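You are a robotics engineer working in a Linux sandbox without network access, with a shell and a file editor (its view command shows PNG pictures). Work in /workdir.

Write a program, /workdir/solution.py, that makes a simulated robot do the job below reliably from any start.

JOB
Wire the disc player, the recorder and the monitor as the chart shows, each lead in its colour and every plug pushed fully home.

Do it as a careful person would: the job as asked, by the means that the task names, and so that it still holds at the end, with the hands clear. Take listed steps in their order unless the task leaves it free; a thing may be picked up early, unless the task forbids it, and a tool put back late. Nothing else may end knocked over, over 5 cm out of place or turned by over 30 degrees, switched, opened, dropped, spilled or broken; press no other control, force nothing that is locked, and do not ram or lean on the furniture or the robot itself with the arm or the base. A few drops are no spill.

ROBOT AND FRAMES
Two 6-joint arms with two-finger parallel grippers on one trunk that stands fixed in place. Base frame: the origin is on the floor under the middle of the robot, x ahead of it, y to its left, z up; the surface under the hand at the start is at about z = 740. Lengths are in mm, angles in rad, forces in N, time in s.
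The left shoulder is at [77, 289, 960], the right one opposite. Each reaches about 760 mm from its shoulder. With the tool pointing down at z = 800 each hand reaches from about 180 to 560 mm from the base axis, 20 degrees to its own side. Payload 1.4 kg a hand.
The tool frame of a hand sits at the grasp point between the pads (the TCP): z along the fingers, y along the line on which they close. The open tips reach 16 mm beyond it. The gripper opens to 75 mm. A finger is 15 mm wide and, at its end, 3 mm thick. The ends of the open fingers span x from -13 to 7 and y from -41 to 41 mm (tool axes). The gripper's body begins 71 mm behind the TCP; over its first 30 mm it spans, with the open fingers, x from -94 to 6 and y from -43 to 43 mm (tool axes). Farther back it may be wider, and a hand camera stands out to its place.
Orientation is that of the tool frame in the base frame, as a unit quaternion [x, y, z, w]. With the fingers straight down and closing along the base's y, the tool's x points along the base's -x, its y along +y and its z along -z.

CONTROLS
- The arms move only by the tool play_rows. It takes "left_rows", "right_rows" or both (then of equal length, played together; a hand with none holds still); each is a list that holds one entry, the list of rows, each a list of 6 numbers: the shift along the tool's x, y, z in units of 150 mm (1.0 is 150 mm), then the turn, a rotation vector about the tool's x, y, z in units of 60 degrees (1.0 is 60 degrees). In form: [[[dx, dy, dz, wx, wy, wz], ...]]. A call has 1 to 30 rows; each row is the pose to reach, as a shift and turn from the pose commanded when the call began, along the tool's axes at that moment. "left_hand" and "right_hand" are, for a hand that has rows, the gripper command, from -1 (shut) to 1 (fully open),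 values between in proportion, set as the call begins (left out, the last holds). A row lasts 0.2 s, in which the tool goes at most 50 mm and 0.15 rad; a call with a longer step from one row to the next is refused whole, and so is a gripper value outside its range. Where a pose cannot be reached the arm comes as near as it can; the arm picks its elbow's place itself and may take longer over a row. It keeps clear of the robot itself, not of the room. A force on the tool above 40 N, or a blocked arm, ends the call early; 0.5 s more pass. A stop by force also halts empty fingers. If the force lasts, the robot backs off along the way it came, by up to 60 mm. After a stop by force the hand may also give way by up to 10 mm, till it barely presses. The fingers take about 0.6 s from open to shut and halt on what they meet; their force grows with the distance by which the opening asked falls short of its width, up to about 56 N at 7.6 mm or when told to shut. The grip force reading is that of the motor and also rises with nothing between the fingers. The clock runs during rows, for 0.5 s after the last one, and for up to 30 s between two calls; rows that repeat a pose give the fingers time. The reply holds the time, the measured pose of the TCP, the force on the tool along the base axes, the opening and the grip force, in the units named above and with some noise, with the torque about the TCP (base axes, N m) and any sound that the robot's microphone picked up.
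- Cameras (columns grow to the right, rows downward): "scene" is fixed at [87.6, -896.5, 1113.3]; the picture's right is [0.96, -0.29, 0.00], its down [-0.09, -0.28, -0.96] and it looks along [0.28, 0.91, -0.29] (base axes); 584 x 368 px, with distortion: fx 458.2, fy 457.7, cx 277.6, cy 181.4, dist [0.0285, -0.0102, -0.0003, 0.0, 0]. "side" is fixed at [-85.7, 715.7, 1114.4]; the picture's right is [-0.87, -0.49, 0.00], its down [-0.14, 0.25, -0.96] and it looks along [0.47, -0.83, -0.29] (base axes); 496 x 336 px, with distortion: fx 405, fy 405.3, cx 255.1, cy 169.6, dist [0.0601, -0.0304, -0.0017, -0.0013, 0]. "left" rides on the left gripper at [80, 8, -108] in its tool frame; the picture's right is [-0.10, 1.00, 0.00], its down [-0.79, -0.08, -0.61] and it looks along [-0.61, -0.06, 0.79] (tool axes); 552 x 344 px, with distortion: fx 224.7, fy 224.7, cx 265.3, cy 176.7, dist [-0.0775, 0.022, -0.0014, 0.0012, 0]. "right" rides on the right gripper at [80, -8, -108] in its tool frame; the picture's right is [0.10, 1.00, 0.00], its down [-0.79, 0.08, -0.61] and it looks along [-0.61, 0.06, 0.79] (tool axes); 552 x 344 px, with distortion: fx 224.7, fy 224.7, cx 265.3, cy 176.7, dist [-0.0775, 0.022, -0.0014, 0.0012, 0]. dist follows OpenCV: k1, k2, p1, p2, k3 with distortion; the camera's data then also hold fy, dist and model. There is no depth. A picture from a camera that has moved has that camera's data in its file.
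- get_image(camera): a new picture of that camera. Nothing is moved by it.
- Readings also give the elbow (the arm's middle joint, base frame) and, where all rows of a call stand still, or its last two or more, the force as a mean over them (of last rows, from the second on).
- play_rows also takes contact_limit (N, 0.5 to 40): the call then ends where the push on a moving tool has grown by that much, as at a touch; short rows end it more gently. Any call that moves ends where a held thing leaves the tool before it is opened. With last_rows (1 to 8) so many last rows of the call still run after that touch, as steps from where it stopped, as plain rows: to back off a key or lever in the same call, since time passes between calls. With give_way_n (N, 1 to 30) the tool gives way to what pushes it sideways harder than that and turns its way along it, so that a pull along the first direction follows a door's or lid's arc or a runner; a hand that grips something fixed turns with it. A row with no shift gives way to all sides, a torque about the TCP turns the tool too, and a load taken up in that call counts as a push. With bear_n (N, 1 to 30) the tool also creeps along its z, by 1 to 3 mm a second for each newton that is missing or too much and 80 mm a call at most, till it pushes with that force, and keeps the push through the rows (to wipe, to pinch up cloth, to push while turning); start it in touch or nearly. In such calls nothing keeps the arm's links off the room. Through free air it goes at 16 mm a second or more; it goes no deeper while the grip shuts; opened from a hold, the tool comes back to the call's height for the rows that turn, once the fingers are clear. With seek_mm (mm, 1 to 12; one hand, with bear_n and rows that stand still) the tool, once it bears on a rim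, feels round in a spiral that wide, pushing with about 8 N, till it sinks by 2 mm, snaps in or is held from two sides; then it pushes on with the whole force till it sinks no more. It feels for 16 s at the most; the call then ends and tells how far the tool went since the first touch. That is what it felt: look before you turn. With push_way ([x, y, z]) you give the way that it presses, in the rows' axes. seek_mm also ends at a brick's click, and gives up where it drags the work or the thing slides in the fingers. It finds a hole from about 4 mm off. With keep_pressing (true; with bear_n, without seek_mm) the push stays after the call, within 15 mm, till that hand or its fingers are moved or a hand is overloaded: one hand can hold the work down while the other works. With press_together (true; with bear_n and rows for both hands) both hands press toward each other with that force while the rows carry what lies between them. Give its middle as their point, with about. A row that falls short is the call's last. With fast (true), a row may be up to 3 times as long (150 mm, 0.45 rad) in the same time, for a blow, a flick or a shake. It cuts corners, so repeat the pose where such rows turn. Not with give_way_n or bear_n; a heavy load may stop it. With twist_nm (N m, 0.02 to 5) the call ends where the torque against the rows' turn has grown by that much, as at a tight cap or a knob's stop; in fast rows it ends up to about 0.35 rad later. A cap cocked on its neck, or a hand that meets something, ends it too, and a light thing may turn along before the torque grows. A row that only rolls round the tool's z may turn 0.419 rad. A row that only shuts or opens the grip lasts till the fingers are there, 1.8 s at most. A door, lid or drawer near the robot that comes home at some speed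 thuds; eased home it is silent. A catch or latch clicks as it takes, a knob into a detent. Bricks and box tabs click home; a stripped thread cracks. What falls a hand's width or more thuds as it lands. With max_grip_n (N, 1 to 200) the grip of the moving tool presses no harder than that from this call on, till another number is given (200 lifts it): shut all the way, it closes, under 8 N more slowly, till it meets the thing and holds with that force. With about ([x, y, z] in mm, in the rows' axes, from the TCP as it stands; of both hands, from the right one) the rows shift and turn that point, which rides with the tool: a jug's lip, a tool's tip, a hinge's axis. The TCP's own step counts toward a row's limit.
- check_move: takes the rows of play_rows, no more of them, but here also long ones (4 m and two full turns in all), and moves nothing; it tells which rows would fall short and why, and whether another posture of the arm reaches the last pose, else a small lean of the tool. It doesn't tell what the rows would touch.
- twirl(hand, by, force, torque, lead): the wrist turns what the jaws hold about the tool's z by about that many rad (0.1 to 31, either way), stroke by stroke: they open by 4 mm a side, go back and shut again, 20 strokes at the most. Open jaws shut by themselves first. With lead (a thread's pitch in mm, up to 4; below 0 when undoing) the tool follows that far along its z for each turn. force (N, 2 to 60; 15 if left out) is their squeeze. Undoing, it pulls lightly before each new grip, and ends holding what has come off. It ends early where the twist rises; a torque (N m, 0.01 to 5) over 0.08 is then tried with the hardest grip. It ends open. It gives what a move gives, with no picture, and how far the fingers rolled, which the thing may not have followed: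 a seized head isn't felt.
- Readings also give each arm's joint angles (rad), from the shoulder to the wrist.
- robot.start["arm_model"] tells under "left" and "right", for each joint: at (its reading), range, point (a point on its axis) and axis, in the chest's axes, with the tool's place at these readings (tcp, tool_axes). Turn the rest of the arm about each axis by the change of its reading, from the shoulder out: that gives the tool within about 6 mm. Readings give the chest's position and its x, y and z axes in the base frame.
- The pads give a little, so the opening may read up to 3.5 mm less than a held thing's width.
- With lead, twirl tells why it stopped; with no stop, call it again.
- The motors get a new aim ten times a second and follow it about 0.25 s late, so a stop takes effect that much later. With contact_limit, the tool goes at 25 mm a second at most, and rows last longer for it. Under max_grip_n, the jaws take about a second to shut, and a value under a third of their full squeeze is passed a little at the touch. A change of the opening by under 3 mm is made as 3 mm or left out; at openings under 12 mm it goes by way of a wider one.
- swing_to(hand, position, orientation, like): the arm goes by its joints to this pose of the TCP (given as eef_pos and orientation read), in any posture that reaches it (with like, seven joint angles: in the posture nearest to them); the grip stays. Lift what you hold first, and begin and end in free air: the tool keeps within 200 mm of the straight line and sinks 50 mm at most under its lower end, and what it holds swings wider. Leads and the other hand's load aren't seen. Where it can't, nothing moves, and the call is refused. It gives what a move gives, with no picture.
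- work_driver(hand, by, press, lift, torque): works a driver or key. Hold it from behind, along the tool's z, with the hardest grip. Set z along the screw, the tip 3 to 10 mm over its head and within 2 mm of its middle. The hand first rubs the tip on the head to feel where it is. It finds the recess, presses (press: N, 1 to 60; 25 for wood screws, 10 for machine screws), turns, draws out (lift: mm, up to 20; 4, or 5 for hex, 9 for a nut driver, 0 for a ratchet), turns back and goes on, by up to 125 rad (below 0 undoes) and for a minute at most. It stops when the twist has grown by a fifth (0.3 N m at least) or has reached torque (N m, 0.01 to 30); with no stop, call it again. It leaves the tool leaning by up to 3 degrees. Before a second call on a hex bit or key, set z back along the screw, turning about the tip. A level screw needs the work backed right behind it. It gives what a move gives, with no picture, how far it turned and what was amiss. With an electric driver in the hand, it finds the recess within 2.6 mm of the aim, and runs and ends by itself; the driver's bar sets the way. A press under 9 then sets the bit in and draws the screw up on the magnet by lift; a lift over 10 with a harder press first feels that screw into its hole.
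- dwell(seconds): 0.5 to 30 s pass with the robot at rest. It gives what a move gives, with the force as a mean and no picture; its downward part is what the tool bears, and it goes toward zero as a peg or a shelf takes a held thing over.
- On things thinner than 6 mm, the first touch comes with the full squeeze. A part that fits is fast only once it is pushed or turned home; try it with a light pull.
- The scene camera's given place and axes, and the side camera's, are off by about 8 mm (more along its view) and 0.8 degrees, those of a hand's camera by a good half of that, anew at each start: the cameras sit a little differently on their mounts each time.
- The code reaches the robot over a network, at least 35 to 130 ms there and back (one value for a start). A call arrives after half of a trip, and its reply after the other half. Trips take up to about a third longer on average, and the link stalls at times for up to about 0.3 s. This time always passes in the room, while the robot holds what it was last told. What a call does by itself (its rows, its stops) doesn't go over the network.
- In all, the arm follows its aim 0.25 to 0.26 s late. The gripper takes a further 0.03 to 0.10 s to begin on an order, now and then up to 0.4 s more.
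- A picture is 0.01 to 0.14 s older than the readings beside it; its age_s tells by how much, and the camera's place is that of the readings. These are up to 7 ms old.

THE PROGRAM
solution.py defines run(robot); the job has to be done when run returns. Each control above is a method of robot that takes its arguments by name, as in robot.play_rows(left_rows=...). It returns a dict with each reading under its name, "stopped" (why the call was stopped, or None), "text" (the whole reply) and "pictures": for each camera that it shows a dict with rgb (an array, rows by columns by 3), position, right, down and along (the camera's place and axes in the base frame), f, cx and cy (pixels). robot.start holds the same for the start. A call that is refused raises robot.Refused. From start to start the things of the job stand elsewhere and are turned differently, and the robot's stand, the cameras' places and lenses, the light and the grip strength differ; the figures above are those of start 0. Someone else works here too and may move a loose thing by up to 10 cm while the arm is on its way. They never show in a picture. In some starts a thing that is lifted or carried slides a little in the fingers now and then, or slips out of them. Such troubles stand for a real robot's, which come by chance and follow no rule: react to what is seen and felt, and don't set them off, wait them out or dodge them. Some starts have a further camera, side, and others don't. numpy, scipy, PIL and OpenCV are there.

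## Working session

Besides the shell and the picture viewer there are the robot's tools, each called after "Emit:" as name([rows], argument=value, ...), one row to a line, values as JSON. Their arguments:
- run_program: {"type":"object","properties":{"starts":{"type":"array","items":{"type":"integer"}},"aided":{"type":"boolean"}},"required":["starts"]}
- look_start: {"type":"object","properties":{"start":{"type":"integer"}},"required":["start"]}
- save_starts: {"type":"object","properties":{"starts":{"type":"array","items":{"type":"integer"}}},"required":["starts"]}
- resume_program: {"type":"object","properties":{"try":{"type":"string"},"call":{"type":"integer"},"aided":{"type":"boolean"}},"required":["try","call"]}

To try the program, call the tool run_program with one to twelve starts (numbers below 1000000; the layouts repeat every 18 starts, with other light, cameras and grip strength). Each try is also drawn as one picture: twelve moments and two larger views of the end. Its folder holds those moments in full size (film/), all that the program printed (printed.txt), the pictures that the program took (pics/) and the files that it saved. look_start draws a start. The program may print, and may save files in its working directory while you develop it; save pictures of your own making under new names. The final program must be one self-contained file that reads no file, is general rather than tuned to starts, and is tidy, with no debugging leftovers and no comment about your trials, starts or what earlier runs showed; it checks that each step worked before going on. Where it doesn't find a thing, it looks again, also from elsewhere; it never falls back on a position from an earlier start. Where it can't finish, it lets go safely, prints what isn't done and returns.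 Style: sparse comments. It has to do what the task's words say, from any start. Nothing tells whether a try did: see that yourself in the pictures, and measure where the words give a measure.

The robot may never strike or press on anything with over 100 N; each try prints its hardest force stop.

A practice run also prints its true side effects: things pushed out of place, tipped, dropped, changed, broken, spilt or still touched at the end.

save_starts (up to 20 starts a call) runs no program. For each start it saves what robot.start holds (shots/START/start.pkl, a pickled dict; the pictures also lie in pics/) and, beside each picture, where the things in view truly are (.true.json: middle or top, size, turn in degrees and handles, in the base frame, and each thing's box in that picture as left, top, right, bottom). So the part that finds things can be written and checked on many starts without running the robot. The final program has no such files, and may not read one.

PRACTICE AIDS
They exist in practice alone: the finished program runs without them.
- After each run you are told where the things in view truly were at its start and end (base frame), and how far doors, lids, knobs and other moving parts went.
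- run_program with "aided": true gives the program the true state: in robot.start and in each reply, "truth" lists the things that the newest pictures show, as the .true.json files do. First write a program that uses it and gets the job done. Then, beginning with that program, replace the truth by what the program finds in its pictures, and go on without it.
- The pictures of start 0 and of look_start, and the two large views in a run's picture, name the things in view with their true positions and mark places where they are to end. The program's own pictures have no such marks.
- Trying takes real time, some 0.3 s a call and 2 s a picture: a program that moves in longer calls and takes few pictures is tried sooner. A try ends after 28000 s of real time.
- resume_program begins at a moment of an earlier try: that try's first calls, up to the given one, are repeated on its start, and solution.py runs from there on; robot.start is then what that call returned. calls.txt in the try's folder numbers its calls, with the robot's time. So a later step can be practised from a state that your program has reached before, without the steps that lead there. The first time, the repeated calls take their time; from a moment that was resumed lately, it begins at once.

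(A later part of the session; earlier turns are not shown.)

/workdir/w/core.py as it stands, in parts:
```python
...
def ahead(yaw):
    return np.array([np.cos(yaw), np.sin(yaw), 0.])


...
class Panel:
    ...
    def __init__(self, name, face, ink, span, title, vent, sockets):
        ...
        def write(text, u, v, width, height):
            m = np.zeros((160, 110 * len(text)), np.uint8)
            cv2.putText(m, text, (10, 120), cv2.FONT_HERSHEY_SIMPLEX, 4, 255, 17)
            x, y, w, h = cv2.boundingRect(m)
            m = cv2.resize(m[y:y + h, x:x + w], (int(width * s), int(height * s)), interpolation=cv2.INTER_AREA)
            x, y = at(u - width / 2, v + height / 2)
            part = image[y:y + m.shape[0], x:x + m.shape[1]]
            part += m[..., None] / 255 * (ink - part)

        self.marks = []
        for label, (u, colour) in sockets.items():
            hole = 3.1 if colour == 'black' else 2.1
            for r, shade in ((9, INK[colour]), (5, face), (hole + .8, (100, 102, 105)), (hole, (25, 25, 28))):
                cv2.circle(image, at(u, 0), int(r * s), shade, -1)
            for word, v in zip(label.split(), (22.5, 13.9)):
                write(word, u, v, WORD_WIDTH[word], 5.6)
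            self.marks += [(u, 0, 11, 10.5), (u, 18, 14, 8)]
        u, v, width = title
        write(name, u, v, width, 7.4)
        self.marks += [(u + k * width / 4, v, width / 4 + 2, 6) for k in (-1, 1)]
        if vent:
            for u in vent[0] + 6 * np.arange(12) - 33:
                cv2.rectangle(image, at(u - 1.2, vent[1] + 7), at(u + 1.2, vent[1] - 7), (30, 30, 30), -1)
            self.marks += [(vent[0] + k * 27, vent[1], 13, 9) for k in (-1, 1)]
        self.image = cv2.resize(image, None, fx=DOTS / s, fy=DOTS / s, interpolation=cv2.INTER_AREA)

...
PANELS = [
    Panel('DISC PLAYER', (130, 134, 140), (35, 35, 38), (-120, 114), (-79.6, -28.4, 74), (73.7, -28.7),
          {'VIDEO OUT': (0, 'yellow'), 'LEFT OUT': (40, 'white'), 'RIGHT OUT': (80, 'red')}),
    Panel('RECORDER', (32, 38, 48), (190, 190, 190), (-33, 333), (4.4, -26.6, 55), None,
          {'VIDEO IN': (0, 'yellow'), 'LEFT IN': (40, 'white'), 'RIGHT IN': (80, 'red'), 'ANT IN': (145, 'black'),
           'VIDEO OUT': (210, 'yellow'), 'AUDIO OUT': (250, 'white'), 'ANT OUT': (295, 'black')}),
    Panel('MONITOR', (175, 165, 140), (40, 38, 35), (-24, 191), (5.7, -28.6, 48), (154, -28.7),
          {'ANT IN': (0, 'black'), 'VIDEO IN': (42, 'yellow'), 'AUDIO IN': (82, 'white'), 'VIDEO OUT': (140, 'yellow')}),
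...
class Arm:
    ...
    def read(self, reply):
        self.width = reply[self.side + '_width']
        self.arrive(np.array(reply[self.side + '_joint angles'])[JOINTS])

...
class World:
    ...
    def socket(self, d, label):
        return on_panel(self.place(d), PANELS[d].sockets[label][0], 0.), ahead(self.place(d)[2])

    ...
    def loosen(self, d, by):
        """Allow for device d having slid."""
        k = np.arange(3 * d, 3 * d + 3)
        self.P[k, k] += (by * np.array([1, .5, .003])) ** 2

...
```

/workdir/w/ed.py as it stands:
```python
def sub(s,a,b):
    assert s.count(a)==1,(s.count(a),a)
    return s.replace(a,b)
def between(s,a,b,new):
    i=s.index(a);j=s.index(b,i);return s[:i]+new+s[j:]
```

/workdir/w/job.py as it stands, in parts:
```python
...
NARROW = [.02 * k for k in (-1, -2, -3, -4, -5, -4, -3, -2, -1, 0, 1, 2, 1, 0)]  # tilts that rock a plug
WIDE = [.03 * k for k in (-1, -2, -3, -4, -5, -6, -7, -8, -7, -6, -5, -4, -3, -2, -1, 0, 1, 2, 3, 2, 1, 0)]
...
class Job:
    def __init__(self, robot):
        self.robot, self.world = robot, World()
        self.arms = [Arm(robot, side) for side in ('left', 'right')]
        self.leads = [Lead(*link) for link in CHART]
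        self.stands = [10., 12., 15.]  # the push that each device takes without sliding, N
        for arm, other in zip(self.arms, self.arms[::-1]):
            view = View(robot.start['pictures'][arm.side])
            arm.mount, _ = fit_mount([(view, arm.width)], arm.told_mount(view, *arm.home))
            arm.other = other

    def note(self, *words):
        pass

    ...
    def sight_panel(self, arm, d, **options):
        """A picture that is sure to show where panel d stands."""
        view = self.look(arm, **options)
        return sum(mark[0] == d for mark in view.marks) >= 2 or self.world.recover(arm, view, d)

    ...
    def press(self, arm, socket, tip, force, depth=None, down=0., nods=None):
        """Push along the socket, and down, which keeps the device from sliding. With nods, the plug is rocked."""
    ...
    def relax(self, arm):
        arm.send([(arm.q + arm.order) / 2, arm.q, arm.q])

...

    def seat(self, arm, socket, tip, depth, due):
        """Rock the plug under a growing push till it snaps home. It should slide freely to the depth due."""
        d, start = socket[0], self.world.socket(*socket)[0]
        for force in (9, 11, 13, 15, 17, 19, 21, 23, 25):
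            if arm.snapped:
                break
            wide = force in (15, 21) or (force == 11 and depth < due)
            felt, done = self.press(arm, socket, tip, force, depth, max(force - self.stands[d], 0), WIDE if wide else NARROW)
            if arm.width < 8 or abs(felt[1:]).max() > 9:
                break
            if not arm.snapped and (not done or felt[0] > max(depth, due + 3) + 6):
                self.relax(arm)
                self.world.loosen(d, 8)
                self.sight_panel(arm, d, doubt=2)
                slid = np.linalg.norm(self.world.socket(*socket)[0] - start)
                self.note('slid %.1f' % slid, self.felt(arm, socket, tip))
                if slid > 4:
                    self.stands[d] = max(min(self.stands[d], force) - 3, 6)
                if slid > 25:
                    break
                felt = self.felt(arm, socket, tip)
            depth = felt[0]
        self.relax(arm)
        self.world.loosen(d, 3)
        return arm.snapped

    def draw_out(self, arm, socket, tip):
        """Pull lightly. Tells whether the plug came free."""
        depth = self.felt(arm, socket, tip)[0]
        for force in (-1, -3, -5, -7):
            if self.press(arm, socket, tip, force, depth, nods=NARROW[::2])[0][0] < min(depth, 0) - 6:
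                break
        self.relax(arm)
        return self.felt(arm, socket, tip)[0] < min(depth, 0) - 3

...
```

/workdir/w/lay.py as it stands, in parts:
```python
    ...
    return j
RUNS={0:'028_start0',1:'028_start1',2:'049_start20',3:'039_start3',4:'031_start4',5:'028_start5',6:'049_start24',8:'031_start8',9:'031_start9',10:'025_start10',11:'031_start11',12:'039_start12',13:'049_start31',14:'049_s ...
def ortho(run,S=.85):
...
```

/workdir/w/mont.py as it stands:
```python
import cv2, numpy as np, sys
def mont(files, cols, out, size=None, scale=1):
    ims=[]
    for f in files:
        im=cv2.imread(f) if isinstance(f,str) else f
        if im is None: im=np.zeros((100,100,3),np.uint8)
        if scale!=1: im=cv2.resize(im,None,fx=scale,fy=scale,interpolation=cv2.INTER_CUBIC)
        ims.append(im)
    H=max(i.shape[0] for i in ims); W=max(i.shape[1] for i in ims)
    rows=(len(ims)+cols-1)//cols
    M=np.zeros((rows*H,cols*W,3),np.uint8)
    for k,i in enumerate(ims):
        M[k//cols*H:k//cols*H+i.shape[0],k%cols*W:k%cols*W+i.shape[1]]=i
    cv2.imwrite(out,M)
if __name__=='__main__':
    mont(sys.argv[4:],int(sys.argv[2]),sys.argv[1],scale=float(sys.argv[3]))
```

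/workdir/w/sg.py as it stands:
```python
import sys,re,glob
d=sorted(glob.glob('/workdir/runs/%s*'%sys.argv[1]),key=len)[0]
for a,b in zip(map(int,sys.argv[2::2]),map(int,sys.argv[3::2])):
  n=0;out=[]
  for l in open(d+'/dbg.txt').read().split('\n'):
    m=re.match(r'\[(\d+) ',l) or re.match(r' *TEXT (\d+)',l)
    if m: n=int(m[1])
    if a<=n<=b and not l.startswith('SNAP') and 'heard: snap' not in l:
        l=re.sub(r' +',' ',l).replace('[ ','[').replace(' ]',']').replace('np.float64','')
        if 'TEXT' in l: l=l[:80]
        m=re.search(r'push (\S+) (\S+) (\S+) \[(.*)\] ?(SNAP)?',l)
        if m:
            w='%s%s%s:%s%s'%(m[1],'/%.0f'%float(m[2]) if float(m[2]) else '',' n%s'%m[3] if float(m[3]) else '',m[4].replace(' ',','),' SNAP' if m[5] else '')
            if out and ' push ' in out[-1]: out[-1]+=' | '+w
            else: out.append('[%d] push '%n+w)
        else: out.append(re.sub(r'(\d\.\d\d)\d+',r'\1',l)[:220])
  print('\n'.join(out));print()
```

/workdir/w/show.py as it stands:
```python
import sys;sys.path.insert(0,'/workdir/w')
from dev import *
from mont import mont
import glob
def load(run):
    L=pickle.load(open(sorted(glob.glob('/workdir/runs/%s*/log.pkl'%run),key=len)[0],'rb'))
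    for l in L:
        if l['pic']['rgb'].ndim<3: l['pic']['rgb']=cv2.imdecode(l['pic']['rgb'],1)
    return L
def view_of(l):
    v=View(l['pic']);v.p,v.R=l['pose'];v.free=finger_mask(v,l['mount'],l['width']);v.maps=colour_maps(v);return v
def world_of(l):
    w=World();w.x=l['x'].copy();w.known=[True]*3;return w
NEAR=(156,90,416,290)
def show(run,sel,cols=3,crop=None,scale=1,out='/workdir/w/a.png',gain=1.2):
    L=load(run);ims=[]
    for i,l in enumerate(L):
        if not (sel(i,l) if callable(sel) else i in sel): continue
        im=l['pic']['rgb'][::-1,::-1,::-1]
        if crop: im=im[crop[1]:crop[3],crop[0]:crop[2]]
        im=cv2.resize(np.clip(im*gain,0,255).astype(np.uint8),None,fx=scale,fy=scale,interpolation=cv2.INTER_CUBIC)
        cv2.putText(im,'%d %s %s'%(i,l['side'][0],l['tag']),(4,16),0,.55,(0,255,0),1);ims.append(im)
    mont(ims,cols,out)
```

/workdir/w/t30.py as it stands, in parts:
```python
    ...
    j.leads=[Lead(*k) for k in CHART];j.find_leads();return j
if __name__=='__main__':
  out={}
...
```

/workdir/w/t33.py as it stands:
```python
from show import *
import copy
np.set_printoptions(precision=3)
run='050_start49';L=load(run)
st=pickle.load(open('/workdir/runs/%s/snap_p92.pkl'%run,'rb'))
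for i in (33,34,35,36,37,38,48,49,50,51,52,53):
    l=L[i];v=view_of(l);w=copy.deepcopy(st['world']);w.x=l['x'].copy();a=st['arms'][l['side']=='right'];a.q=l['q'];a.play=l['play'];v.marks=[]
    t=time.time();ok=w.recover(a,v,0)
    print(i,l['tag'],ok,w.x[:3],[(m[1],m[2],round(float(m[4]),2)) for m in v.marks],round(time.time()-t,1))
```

View /workdir/w/a.png

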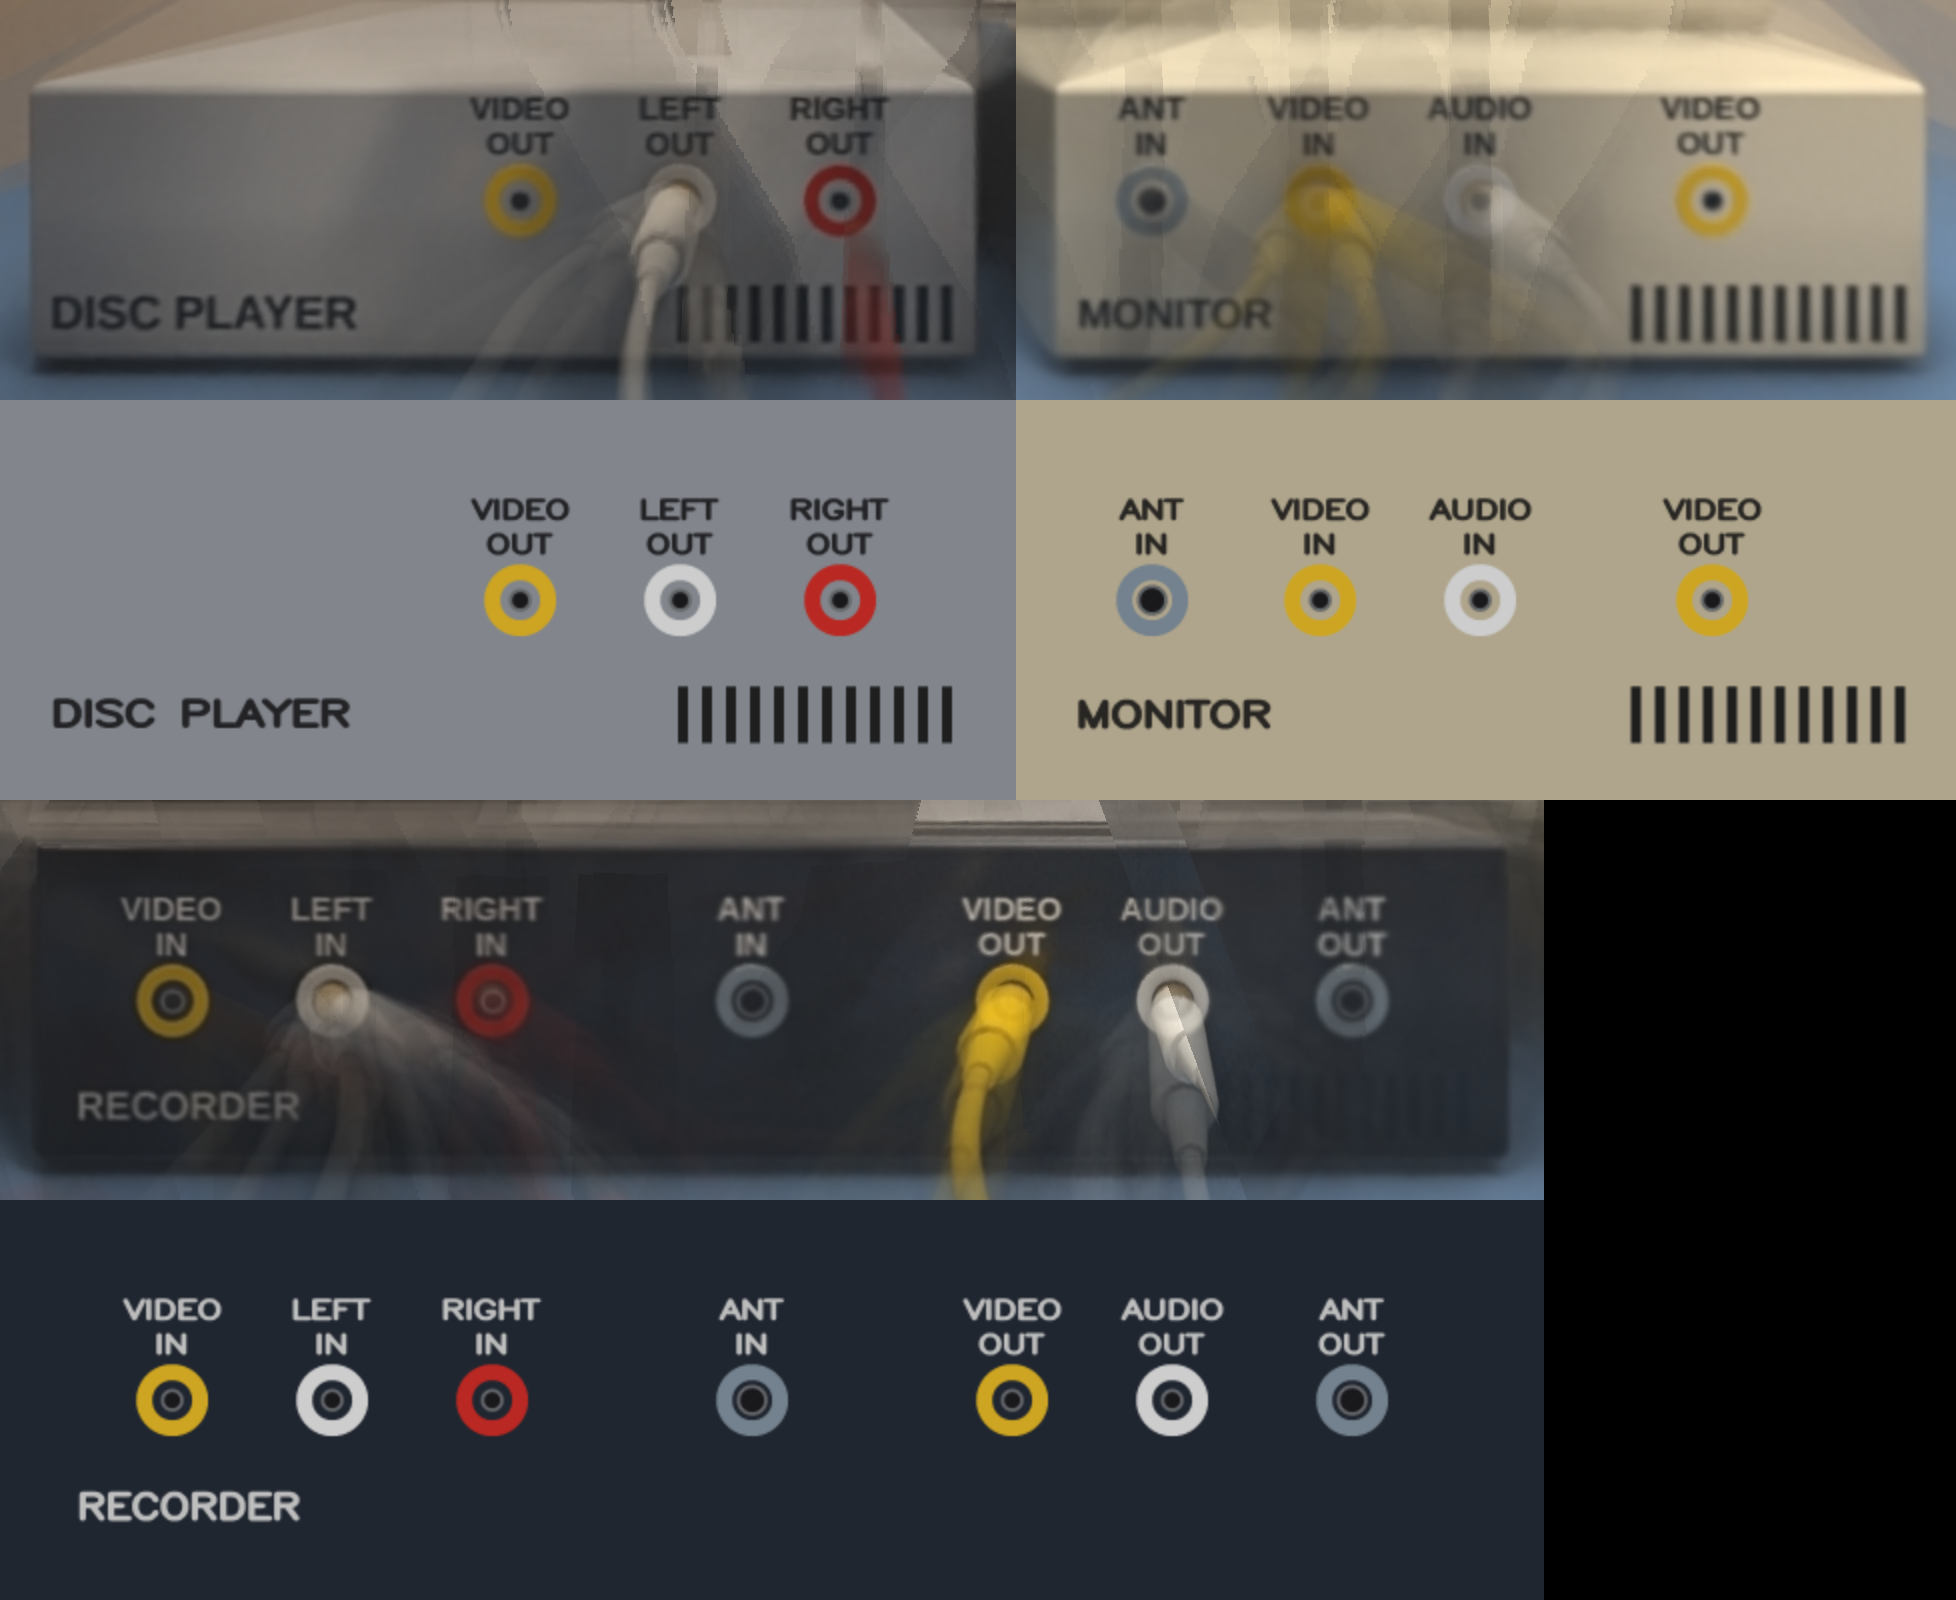

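```bash
cd /workdir/w && python3 - <<'E'
from ed import *
s=open('core.py').read()
s=sub(s,'''            cv2.putText(m, text, (10, 120), cv2.FONT_HERSHEY_SIMPLEX, 4, 255, 17)
            x, y, w, h = cv2.boundingRect(m)
''','''            x = w = 0
            for word in text.split():
                cv2.putText(m, word, (x + w + 18, 120), cv2.FONT_HERSHEY_SIMPLEX, 4, 255, 17)
                x, y, w, h = cv2.boundingRect(m)
''')
s=sub(s,'''        u, v, width = title
        write(name, u, v, width, 7.4)
''','''        u, v, width, height = title
        write(name, u, v, width, height)
''')
s=sub(s,'(-79.6, -28.4, 74)','(-78.9, -28.3, 76, 8.2)')
s=sub(s,'(4.4, -26.6, 55)','(4.4, -26.6, 55, 7.4)')
s=sub(s,'(5.7, -28.6, 48)','(5.7, -28.6, 48, 7.4)')
open('core.py','w').write(s)
s=open('job.py').read()
s=sub(s,"self.stands = [10., 12., 15.]  # the push that each device takes without sliding, N","self.stands = [10., 17., 21.]  # the central push that each device takes without sliding, N")
s=between(s,'    def seat(self, arm','    def draw_out(','''    def seat(self, arm, socket, tip, depth, due):
        """Rock the plug under a growing push till it snaps home. It should slide freely to the depth due."""
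        d, panel = socket[0], PANELS[socket[0]]
        start = self.world.socket(*socket)[0]
        share = 1 - .8 * abs(panel.sockets[socket[1]][0] - np.mean(panel.span)) / np.ptp(panel.span)
        for force in (9, 11, 13, 15, 17, 19, 21, 23, 25):
            if arm.snapped:
                break
            wide = force in (15, 21) or (force == 11 and depth < due)
            down = max(force - share * self.stands[d], 0)
            felt, done = self.press(arm, socket, tip, force, depth, down, WIDE if wide else NARROW)
            if not arm.snapped and (not done or felt[0] > max(depth, due + 3) + 6 or abs(felt[1]) > 5):
                self.relax(arm)
                self.world.loosen(d, 8)
                before = self.world.socket(*socket)[0]
                seen = self.sight_panel(arm, d, doubt=2)
                now = self.world.socket(*socket)[0]
                self.note('slid %.1f' % np.linalg.norm(now - before), seen, self.felt(arm, socket, tip))
                if not seen or np.linalg.norm(now - before) > 4:
                    self.stands[d] = max(min(self.stands[d], force / share) - 3, 4)
                if not seen or np.linalg.norm(now - start) > 25:
                    break
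                felt = self.felt(arm, socket, tip)
            if arm.width < 8 or abs(felt[1:]).max() > 9:
                break
            depth = felt[0]
        self.relax(arm)
        self.world.loosen(d, 3)
        return arm.snapped

''')
open('job.py','w').write(s)
s=open('lay.py').read()
s=sub(s,"16:'039_start16'","16:'039_start16',7:'050_start43',17:'050_start35'")
open('lay.py','w').write(s)
E
python3 t33.py; python3 lay.py 7 17
```

```text
33 approach True [524.4   361.114   0.015] [(0, 0, 0.82), (0, 18, 0.81), (40, 18, 0.82), (-97.9, -28.3, 0.89), (-59.900000000000006, -28.3, 0.88), (46.7, -28.7, 0.72)] 0.9
34 sight_panel True [531.229 349.223   0.079] [(0, 0, 0.96), (0, 18, 0.78), (40, 18, 0.71), (-97.9, -28.3, 0.87), (-59.900000000000006, -28.3, 0.88), (46.7, -28.7, 0.71)] 0.8
35 check_grip True [536.584 352.529   0.07 ] [(0, 0, 0.95), (0, 18, 0.9), (-97.9, -28.3, 0.82), (-59.900000000000006, -28.3, 0.87)] 0.6
36 sight_panel True [537.068 352.55    0.072] [(0, 0, 0.83), (0, 18, 0.79), (-97.9, -28.3, 0.86), (-59.900000000000006, -28.3, 0.9)] 0.9
37 sight_panel True [536.246 352.665   0.07 ] [(0, 0, 0.95), (0, 18, 0.89), (-97.9, -28.3, 0.86), (-59.900000000000006, -28.3, 0.86)] 0.9
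38 scan True [536.352 352.295   0.07 ] [(0, 0, 0.87), (0, 18, 0.88), (40, 18, 0.82), (80, 0, 0.83), (80, 18, 0.88), (-97.9, -28.3, 0.83), (-59.900000000000006, -28.3, 0.81), (46.7, -28.7, 0.74), (100.7, -28.7, 0.88)] 1.0
48 approach True [536.144 353.118   0.068] [(0, 0, 0.89), (0, 18, 0.87), (40, 18, 0.79), (-97.9, -28.3, 0.87), (-59.900000000000006, -28.3, 0.89), (46.7, -28.7, 0.75)] 0.8
49 check_grip True [551.385 341.084   0.143] [(0, 0, 0.93), (0, 18, 0.84), (-97.9, -28.3, 0.83), (-59.900000000000006, -28.3, 0.87)] 0.5
50 sight_panel True [551.183 341.155   0.145] [(0, 0, 0.82), (0, 18, 0.8), (-97.9, -28.3, 0.87), (-59.900000000000006, -28.3, 0.9)] 0.7
51 sight_panel True [551.276 341.151   0.148] [(0, 0, 0.95), (0, 18, 0.87), (-97.9, -28.3, 0.86), (-59.900000000000006, -28.3, 0.89)] 0.9
52 scan True [550.98  340.747   0.146] [(0, 0, 0.88), (0, 18, 0.88), (40, 18, 0.75), (80, 0, 0.8), (80, 18, 0.79), (-97.9, -28.3, 0.83), (-59.900000000000006, -28.3, 0.84)] 0.8
53 scan True [551.144 340.862   0.145] [(0, 0, 0.87), (0, 18, 0.85), (40, 18, 0.79), (80, 0, 0.8), (80, 18, 0.81), (-97.9, -28.3, 0.82), (-59.900000000000006, -28.3, 0.85)] 0.8
```

View /workdir/w/a.png

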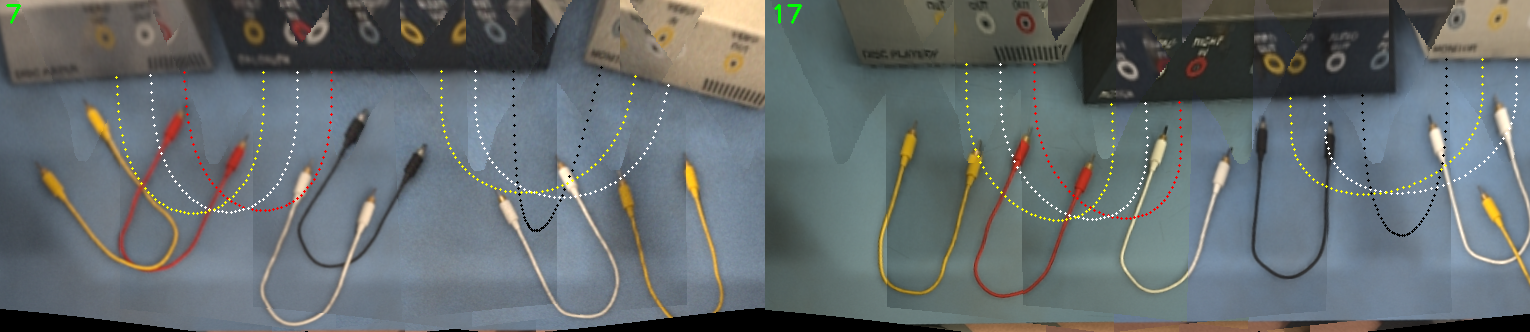

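```bash
cd /workdir/w && python3 sg.py 050_start35 96 221 | cut -c1-170; python3 -c "
from show import *
show('050_start35',[26,28,29,31,32,35,36,38,39,40,42,43],3)"
```

```text
[96 #25] order [('red', 0), ('yellow', 0), ('black', 1), ('yellow', 1), ('white', 1)] 2.05 [('white', 1, 'under', 'yellow', 1, 1.0)]
[96 #25] ==== lead red ((0, 'RIGHT OUT'), (1, 'RIGHT IN')) t 238
[98 #26] refind [<red 366 110 -23° w0.71>, <red 398 183 -25° w0.62>]
[98 #26] next connect <red 366 110 -23° w2.85> False right [0. 28.] ((1, 'RIGHT IN'),)
[102 #27] seen [<red 365 110 -22° w0.68>]
[102 #27] shift [0. 0. 0.]
[105 #28] seen [<red 369 109 -23° w0.51>]
[105 #28] fouling 0
[107 #28] held [-1.8 -0.5 11.8] 11.8
[111 #28] move right [353.4 23.3 831.7] err [3.7 7.3 -0.1]
[112 #28] move right [353.6 -8.2 834.] err [15.8 20.9 2.2]
[112 #28] FAILED a cable caught
[121 #29] refind [<red 387 174 -10° w0.69>, <red 369 107 -16° w0.61>]
[121 #29] next connect <red 387 174 -10° w2.60> False left [0. 28.] ((0, 'RIGHT OUT'),)
[123 #30] seen [<red 391 174 -11° w0.70>]
[123 #30] shift [-8.3 9.7 0.]
[127 #31] seen [<red 391 174 -10° w0.55>]
[127 #31] fouling 0
[129 #31] held [0.7 -2.9 11.3] 11.5
[134 #32] tip -0.75
[141 #34] aim [-4.8 0.9 2.] [-5.9 -0.7 -0.3] [-5.4 -0.2 -0.1]
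[143] push 3:3.,-0.,-0.2 | 7:7.9,0.,-0.7
[144 #34] ENTER red (0, 'RIGHT OUT') (0, 0) 7.9 True
[145] push 9 n-0.10:12.4,-0.7,-0.9 SNAP
[146 #34] RESULT (0, 'RIGHT OUT') heard
[152 #36] refind [<red 395 74 -28° w0.71>]
[152 #36] next connect <red 395 74 -28° w2.85> False right [0. 28.] ((1, 'RIGHT IN'),)
[156 #37] seen [<red 391 75 -28° w0.71>]
[156 #37] shift [0. 0. 0.]
[159 #38] seen [<red 394 74 -29° w0.52>]
[159 #38] fouling 0
[161 #38] held [-0. -0. 12.2] 11.8
[165 #38] move right [355.1 -8.2 833.5] err [19.4 20.9 1.4]
[165 #38] FAILED a cable caught
[174 #39] refind [<red 394 72 -30° w0.82>]
[174 #39] next lay_anew <red 394 72 -30° w2.85> <red 355 96 -35° w0.00> left [0. 28.] (<red 372 137 -80° w0.00>, <red 383 93 -74° w0.00>)
[178 #39] held [4.3 1.3 12.1] 2.9
[183 #39] STILL HELD 0.7
[188 #40] refind [<red 405 82 -28° w0.71>]
[188 #40] next connect <red 405 82 -28° w2.85> False right [0. 28.] ((1, 'RIGHT IN'),)
[192 #41] seen [<red 405 82 -26° w0.70>]
[192 #41] shift [0. 0. 0.]
[195 #42] seen [<red 408 81 -27° w0.52>]
[195 #42] fouling 0
[197 #42] held [-2.2 2.3 12.4] 11.8
[204 #43] tip -0.75
[212 #45] aim [-7.7 1.4 0.7] [-5.6 -1. -0.2] [-3.8 -0.7 -0.3] [-3.1 0.3 -0.1]
[214] push 3:3.8,0.1,0.6 | 7:6.9,0.,-0.4
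[215 #45] ENTER red (1, 'RIGHT IN') (0, 0) 6.9 True
[216] push 9 n-0.10:10.9,1.,-0.3 SNAP
[217 #45] RESULT (1, 'RIGHT IN') heard
[221 #46] order [('yellow', 0), ('black', 1), ('yellow', 1), ('white', 1)] 2.08 [('white', 1, 'under', 'yellow', 1, 1.0)]
[221 #46] ==== lead yellow ((0, 'VIDEO OUT'), (1, 'VIDEO IN')) t 586
```

View /workdir/w/a.png

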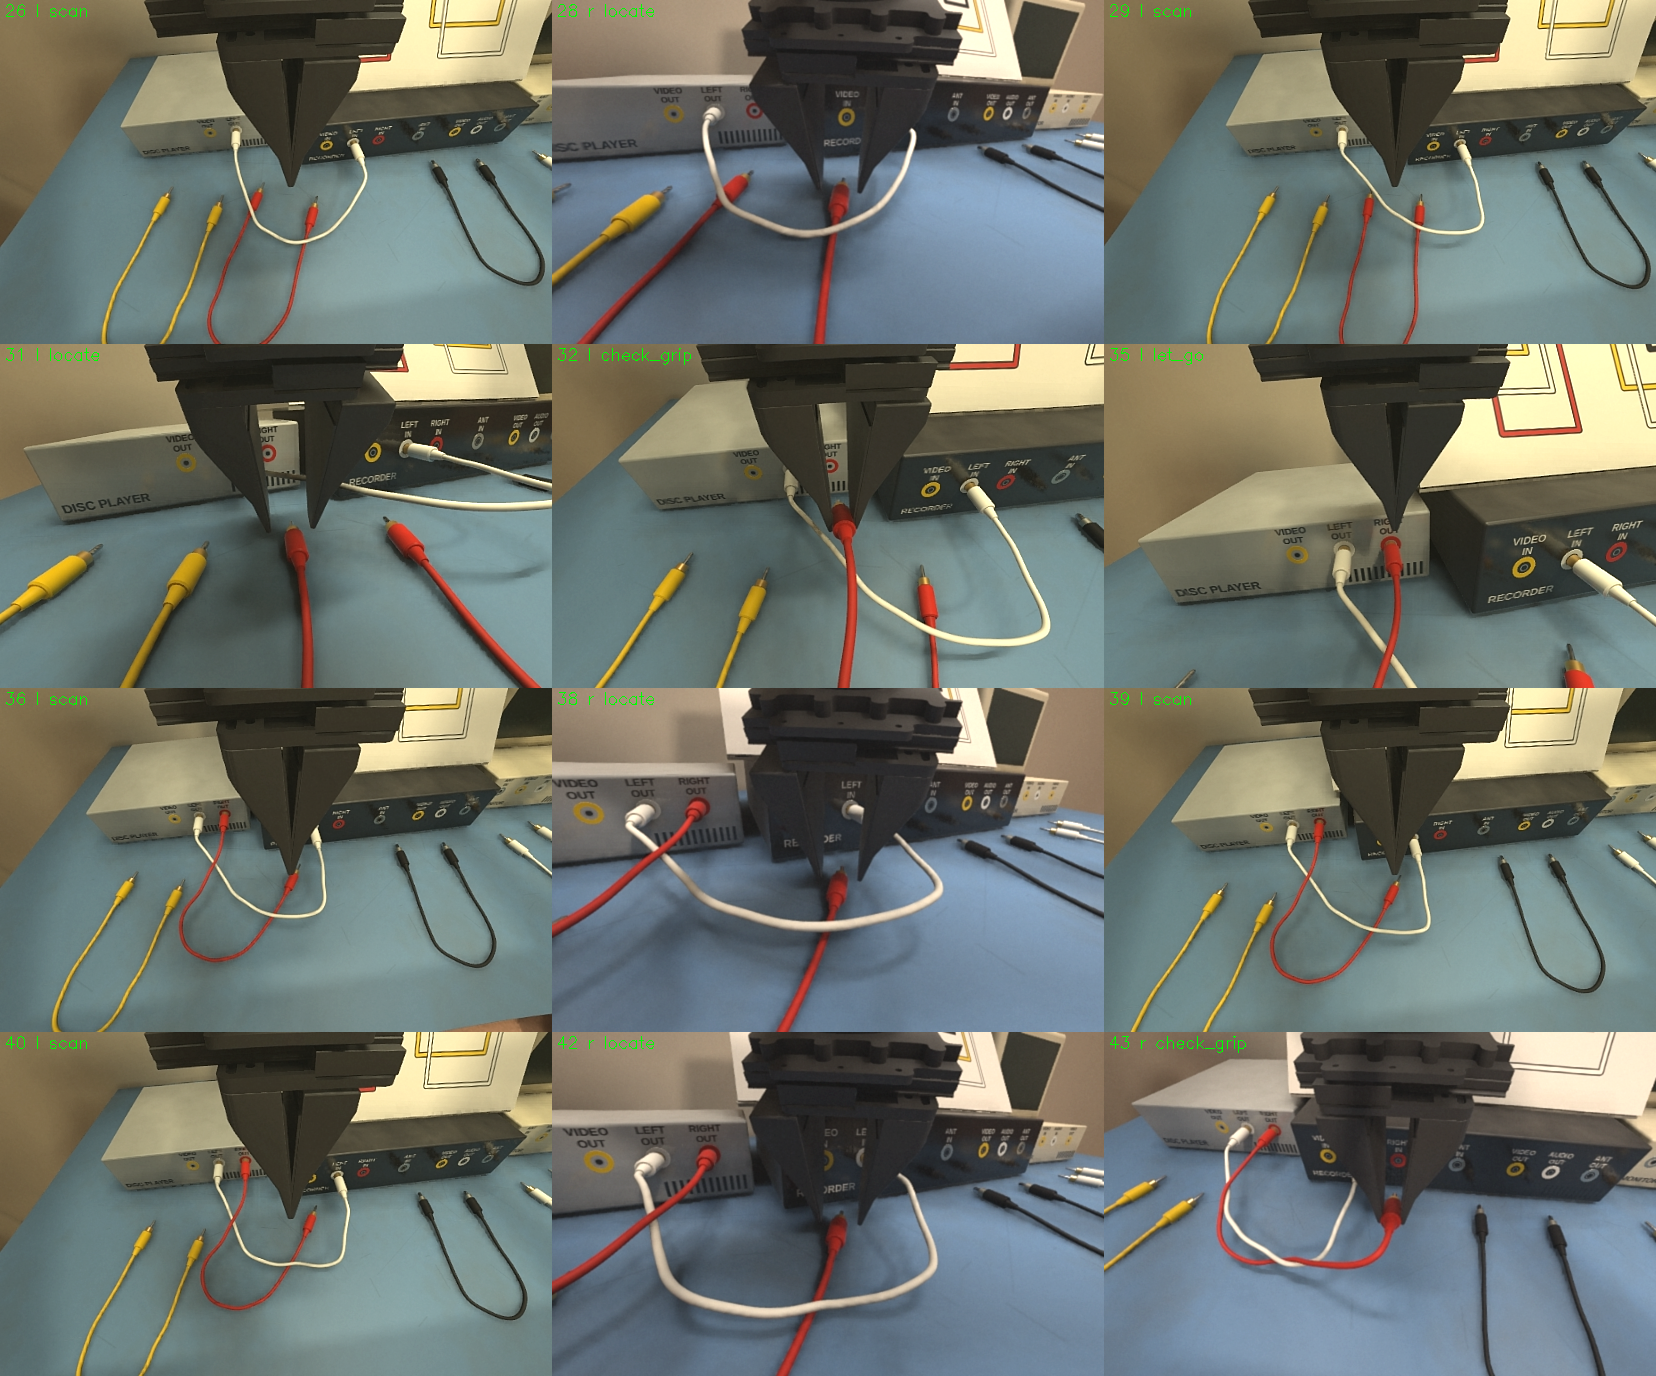

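```bash
cd /workdir/w && cat > depth.py <<'E'
from show import *
def check(run):
    L=pickle.load(open(run+'/log.pkl','rb'));w=world_of(L[-1]);T=[]
    for l in L[::-1][:5]:
        for t in l['truth'] or []:
            if t['name'].endswith('plug') and abs(t['centre'][2]-785)<4 and all(np.linalg.norm(np.subtract(t['centre'],o['centre']))>8 for o in T): T.append(t)
    T.sort(key=lambda t:-t['centre'][1])
    S=sorted([(d,PANELS[d].sockets[lab][0],c) for c,*ss in CHART for d,lab in ss])
    if len(T)!=12 or [t['name'].split()[0] for t in T]!=[s[2] for s in S]: return 'plugs in: %d'%len(T)
    out=[]
    for d in range(3):
        P=np.array([t['centre'][:2] for t,s in zip(T,S) if s[0]==d]);u=np.array([s[1] for s in S if s[0]==d]);blk=np.array([s[2]=='black' for s in S if s[0]==d])
        yaw=np.radians(np.median([t['yaw']+90 for t,s in zip(T,S) if s[0]==d]))
        if d==1: yaw=np.arctan(np.median([(P[j,0]-P[i,0])/(P[i,1]-P[j,1]) for i in range(3) for j in (3,4)]))
        r=P@ahead(yaw)[:2]+blk*0;out.append(np.round(r-np.median(r)).astype(int).tolist())
    return out
if __name__=='__main__':
  for a in sys.argv[1:]:
    for run in sorted(glob.glob('/workdir/runs/%s*'%a)):
        try: print(run.split('/')[-1],check(run))
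        except Exception as e: print(run,repr(e))
E
python3 depth.py 039 049 050
```

```text
039_start12 plugs in: 10
039_start13 plugs in: 9
039_start14 plugs in: 8
039_start15 plugs in: 10
039_start16 plugs in: 10
039_start3 plugs in: 10
049_start20 plugs in: 10
049_start24 plugs in: 10
049_start31 plugs in: 8
049_start32 plugs in: 10
050_start35 plugs in: 10
050_start43 plugs in: 10
050_start49 plugs in: 9
050_start50 plugs in: 10
```

```bash
cd /workdir/w && python3 - <<'E'
from ed import *
s=open('depth.py').read()
s=sub(s,"for d,lab in ss])","for d,lab in ss if 'AUDIO' not in lab])")
s=sub(s,"len(T)!=12","len(T)!=10")
s=sub(s,"for j in (3,4)","for j in (3,)")
open('depth.py','w').write(s)
E
python3 depth.py 039 049 050
```

```text
039_start12 [[0, 0, 0], [0, -1, 1, 0, -2], [-1, 1]]
039_start13 plugs in: 9
039_start14 plugs in: 8
039_start15 [[0, 0, 0], [1, -1, 0, 0, -3], [-1, 1]]
039_start16 [[0, 0, -1], [0, 0, 0, 0, -2], [0, 0]]
039_start3 [[0, 0, 0], [0, 0, 0, 0, -2], [-1, 1]]
049_start20 [[0, 0, 0], [0, 0, 0, 0, -2], [-1, 1]]
049_start24 [[0, 0, 0], [0, 0, 1, 0, -2], [-1, 1]]
049_start31 plugs in: 8
049_start32 [[0, 0, 0], [0, 0, 0, 0, -2], [0, 0]]
050_start35 [[0, 0, 0], [0, 1, -1, 0, -4], [-1, 1]]
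050_start43 [[0, 0, 1], [0, 0, 0, 0, 0], [-1, 1]]
050_start49 plugs in: 9
050_start50 [[0, 0, 0], [0, 0, 0, 0, -3], [-1, 1]]
```

```bash
cd /workdir/w && python3 sg.py 050_start35 350 362 | cut -c1-170; python3 -c "
from show import *
L=load('050_start35')
for i,l in enumerate(L):
    if i>75 and i%3==0: print(i,l['tag'],[(t['name'][:3],t['centre'],t['yaw'],t['tilt']) for t in l['truth'] if 'plug' in t['name'] and 430<t['centre'][0]<450 and t['centre'][2]>780 and t['centre'][1]<0])
print(L[-1]['truth'][10])
"
```

```text
[350 #76] aim [-5.8 -0.6 0.1]
[352] push 3:0.1,-0.6,-0.1 | 7:-0.9,-0.8,-0.8
[354 #76] drag [0.5 -0.2 -2.]
[355 #76] true [435.0, -227.0, 784.0] tilt 0 yaw 2.0
[355 #76] ENTER black (1, 'ANT OUT') (0, 0) -0.9 True
[356] push 9 n-0.10:2.9,0.3,-1.2 | 11 n-0.10:6.3,1.,-1.7 SNAP
[358 #76] RESULT (1, 'ANT OUT') heard
[362 #77] order [('yellow', 1), ('white', 1)] 0.89 [('white', 1, 'under', 'yellow', 1, 1.0)]
[362 #77] ==== lead yellow ((1, 'VIDEO OUT'), (2, 'VIDEO IN')) t 904

78 scan [('red', [438.0, -11.0, 785.0], -89.0, 90), ('bla', [442.0, -226.0, 785.0], -89.0, 90)]
81 check_grip [('red', [438.0, -11.0, 785.0], -89.0, 90), ('bla', [442.0, -226.0, 785.0], -89.0, 90)]
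84 let_go [('red', [438.0, -11.0, 785.0], -89.0, 90), ('bla', [442.0, -226.0, 785.0], -89.0, 91), ('yel', [443.0, -141.0, 785.0], -88.0, 89)]
87 locate [('red', [438.0, -11.0, 785.0], -89.0, 90), ('bla', [442.0, -226.0, 785.0], -89.0, 91), ('yel', [443.0, -141.0, 785.0], -88.0, 89)]
90 approach [('red', [438.0, -11.0, 785.0], -89.0, 90), ('bla', [442.0, -226.0, 785.0], -89.0, 91), ('yel', [443.0, -141.0, 785.0], -88.0, 90)]
93 locate [('red', [438.0, -11.0, 785.0], -89.0, 90), ('bla', [442.0, -226.0, 785.0], -89.0, 91), ('yel', [443.0, -141.0, 785.0], -88.0, 90)]
96 sight_panel [('red', [438.0, -11.0, 785.0], -89.0, 90), ('bla', [442.0, -226.0, 785.0], -89.0, 91), ('yel', [443.0, -141.0, 785.0], -88.0, 90)]
99 scan [('red', [438.0, -11.0, 785.0], -89.0, 90), ('bla', [442.0, -226.0, 785.0], -89.0, 91), ('yel', [443.0, -141.0, 785.0], -88.0, 90)]
102 check_grip [('red', [438.0, -11.0, 785.0], -89.0, 90), ('bla', [442.0, -226.0, 785.0], -89.0, 91), ('yel', [443.0, -141.0, 785.0], -88.0, 90)]
105 let_go [('red', [438.0, -11.0, 785.0], -89.0, 90), ('bla', [442.0, -226.0, 784.0], -89.0, 92), ('yel', [443.0, -141.0, 785.0], -88.0, 90)]
108 scan [('red', [438.0, -11.0, 785.0], -89.0, 90), ('bla', [442.0, -226.0, 784.0], -89.0, 92), ('yel', [443.0, -141.0, 785.0], -88.0, 90)]
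{'name': 'black plug', 'centre': [442.0, -226.0, 784.0], 'size': [13.0, 13.0, 52.0], 'yaw': -89.0, 'tilt': 92, 'foot_top_z': [776.0, 793.0]}
```

```bash
cd /workdir/w && python3 -c "
from show import *
show('050_start43',[33,35,36,37,58,65,66,68,69,72,75,77,85,89,91],3,crop=(60,40,500,344),scale=1.15)"; python3 sg.py 050_start43 120 140 254 300 | cut -c1-150 | grep -v "seen\|push\|aim"
```

```text
[120 #31] RESULT (0, 'LEFT OUT') heard
[126 #33] refind [<white 328 102 -75° w0.69>, <white 312 279 -142° w0.19>, <white 351 303 22° w0.18>, <white 301 261 75° w0.16>, <white 401 308 -6° w0
[126 #33] next connect <white 328 102 -75° w2.62> False left [0. 28.] ((1, 'LEFT IN'),)
[128 #34] shift [0. 0. 0.]
[131 #35] fouling 29
[131 #35] FAILED a cable lay beside a white plug
[136 #36] refind [<white 328 103 -74° w0.82>, <white 307 265 -117° w0.18>, <white 350 307 -172° w0.17>, <white 379 309 0° w0.15>]
[136 #36] next lay_anew <white 328 103 -74° w2.62> <white 315 157 -74° w0.00> left [0. 28.] (<white 362 222 -110° w0.00>, <white 341 170 -110° w0.00>)
[140 #36] held [-0.5 1.5 12.6] 1.8

[254 #57] order [('red', 0), ('yellow', 0), ('yellow', 1)] 0.0 [('yellow', 0, 'under', 'red', 0, 0.6)]
[254 #57] ==== lead red ((0, 'RIGHT OUT'), (1, 'RIGHT IN')) t 615
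[256 #58] refind [<red 408 222 -23° w0.87>, <red 428 277 -28° w0.45>]
[256 #58] next connect <red 408 222 -23° w2.45> False left [0. 28.] ((1, 'RIGHT IN'),)
[258 #59] shift [0. 0. 0.]
[261 #60] fouling 0
[263 #60] held [-2.5 0.7 13.2] 11.4
[272 #61] tip -0.75
[280 #63] ENTER red (1, 'RIGHT IN') (0, 0) 7.9 True
[282 #63] RESULT (1, 'RIGHT IN') heard
[288 #65] refind [<red 460 296 14° w0.44>]
[288 #65] next lay_anew <red 460 296 14° w2.09> <red 417 283 23° w0.00> left [0. 28.] (<red 430 204 86° w0.00>, <red 438 249 78° w0.00>)
[292 #65] held [4.6 -1.1 13.3] 3.0
[293 #65] move left [419.6 247.4 765.] err [5.2 10. 4.7]
[294 #65] move left [425. 223.2 765.] err [7.3 22.7 8.3]
[294 #65] FAILED a cable caught
[299 #66] refind [<red 431 312 64° w0.70>]
[299 #66] next connect <red 431 312 64° w2.09> False left [0. 28.] ((0, 'RIGHT OUT'),)
```

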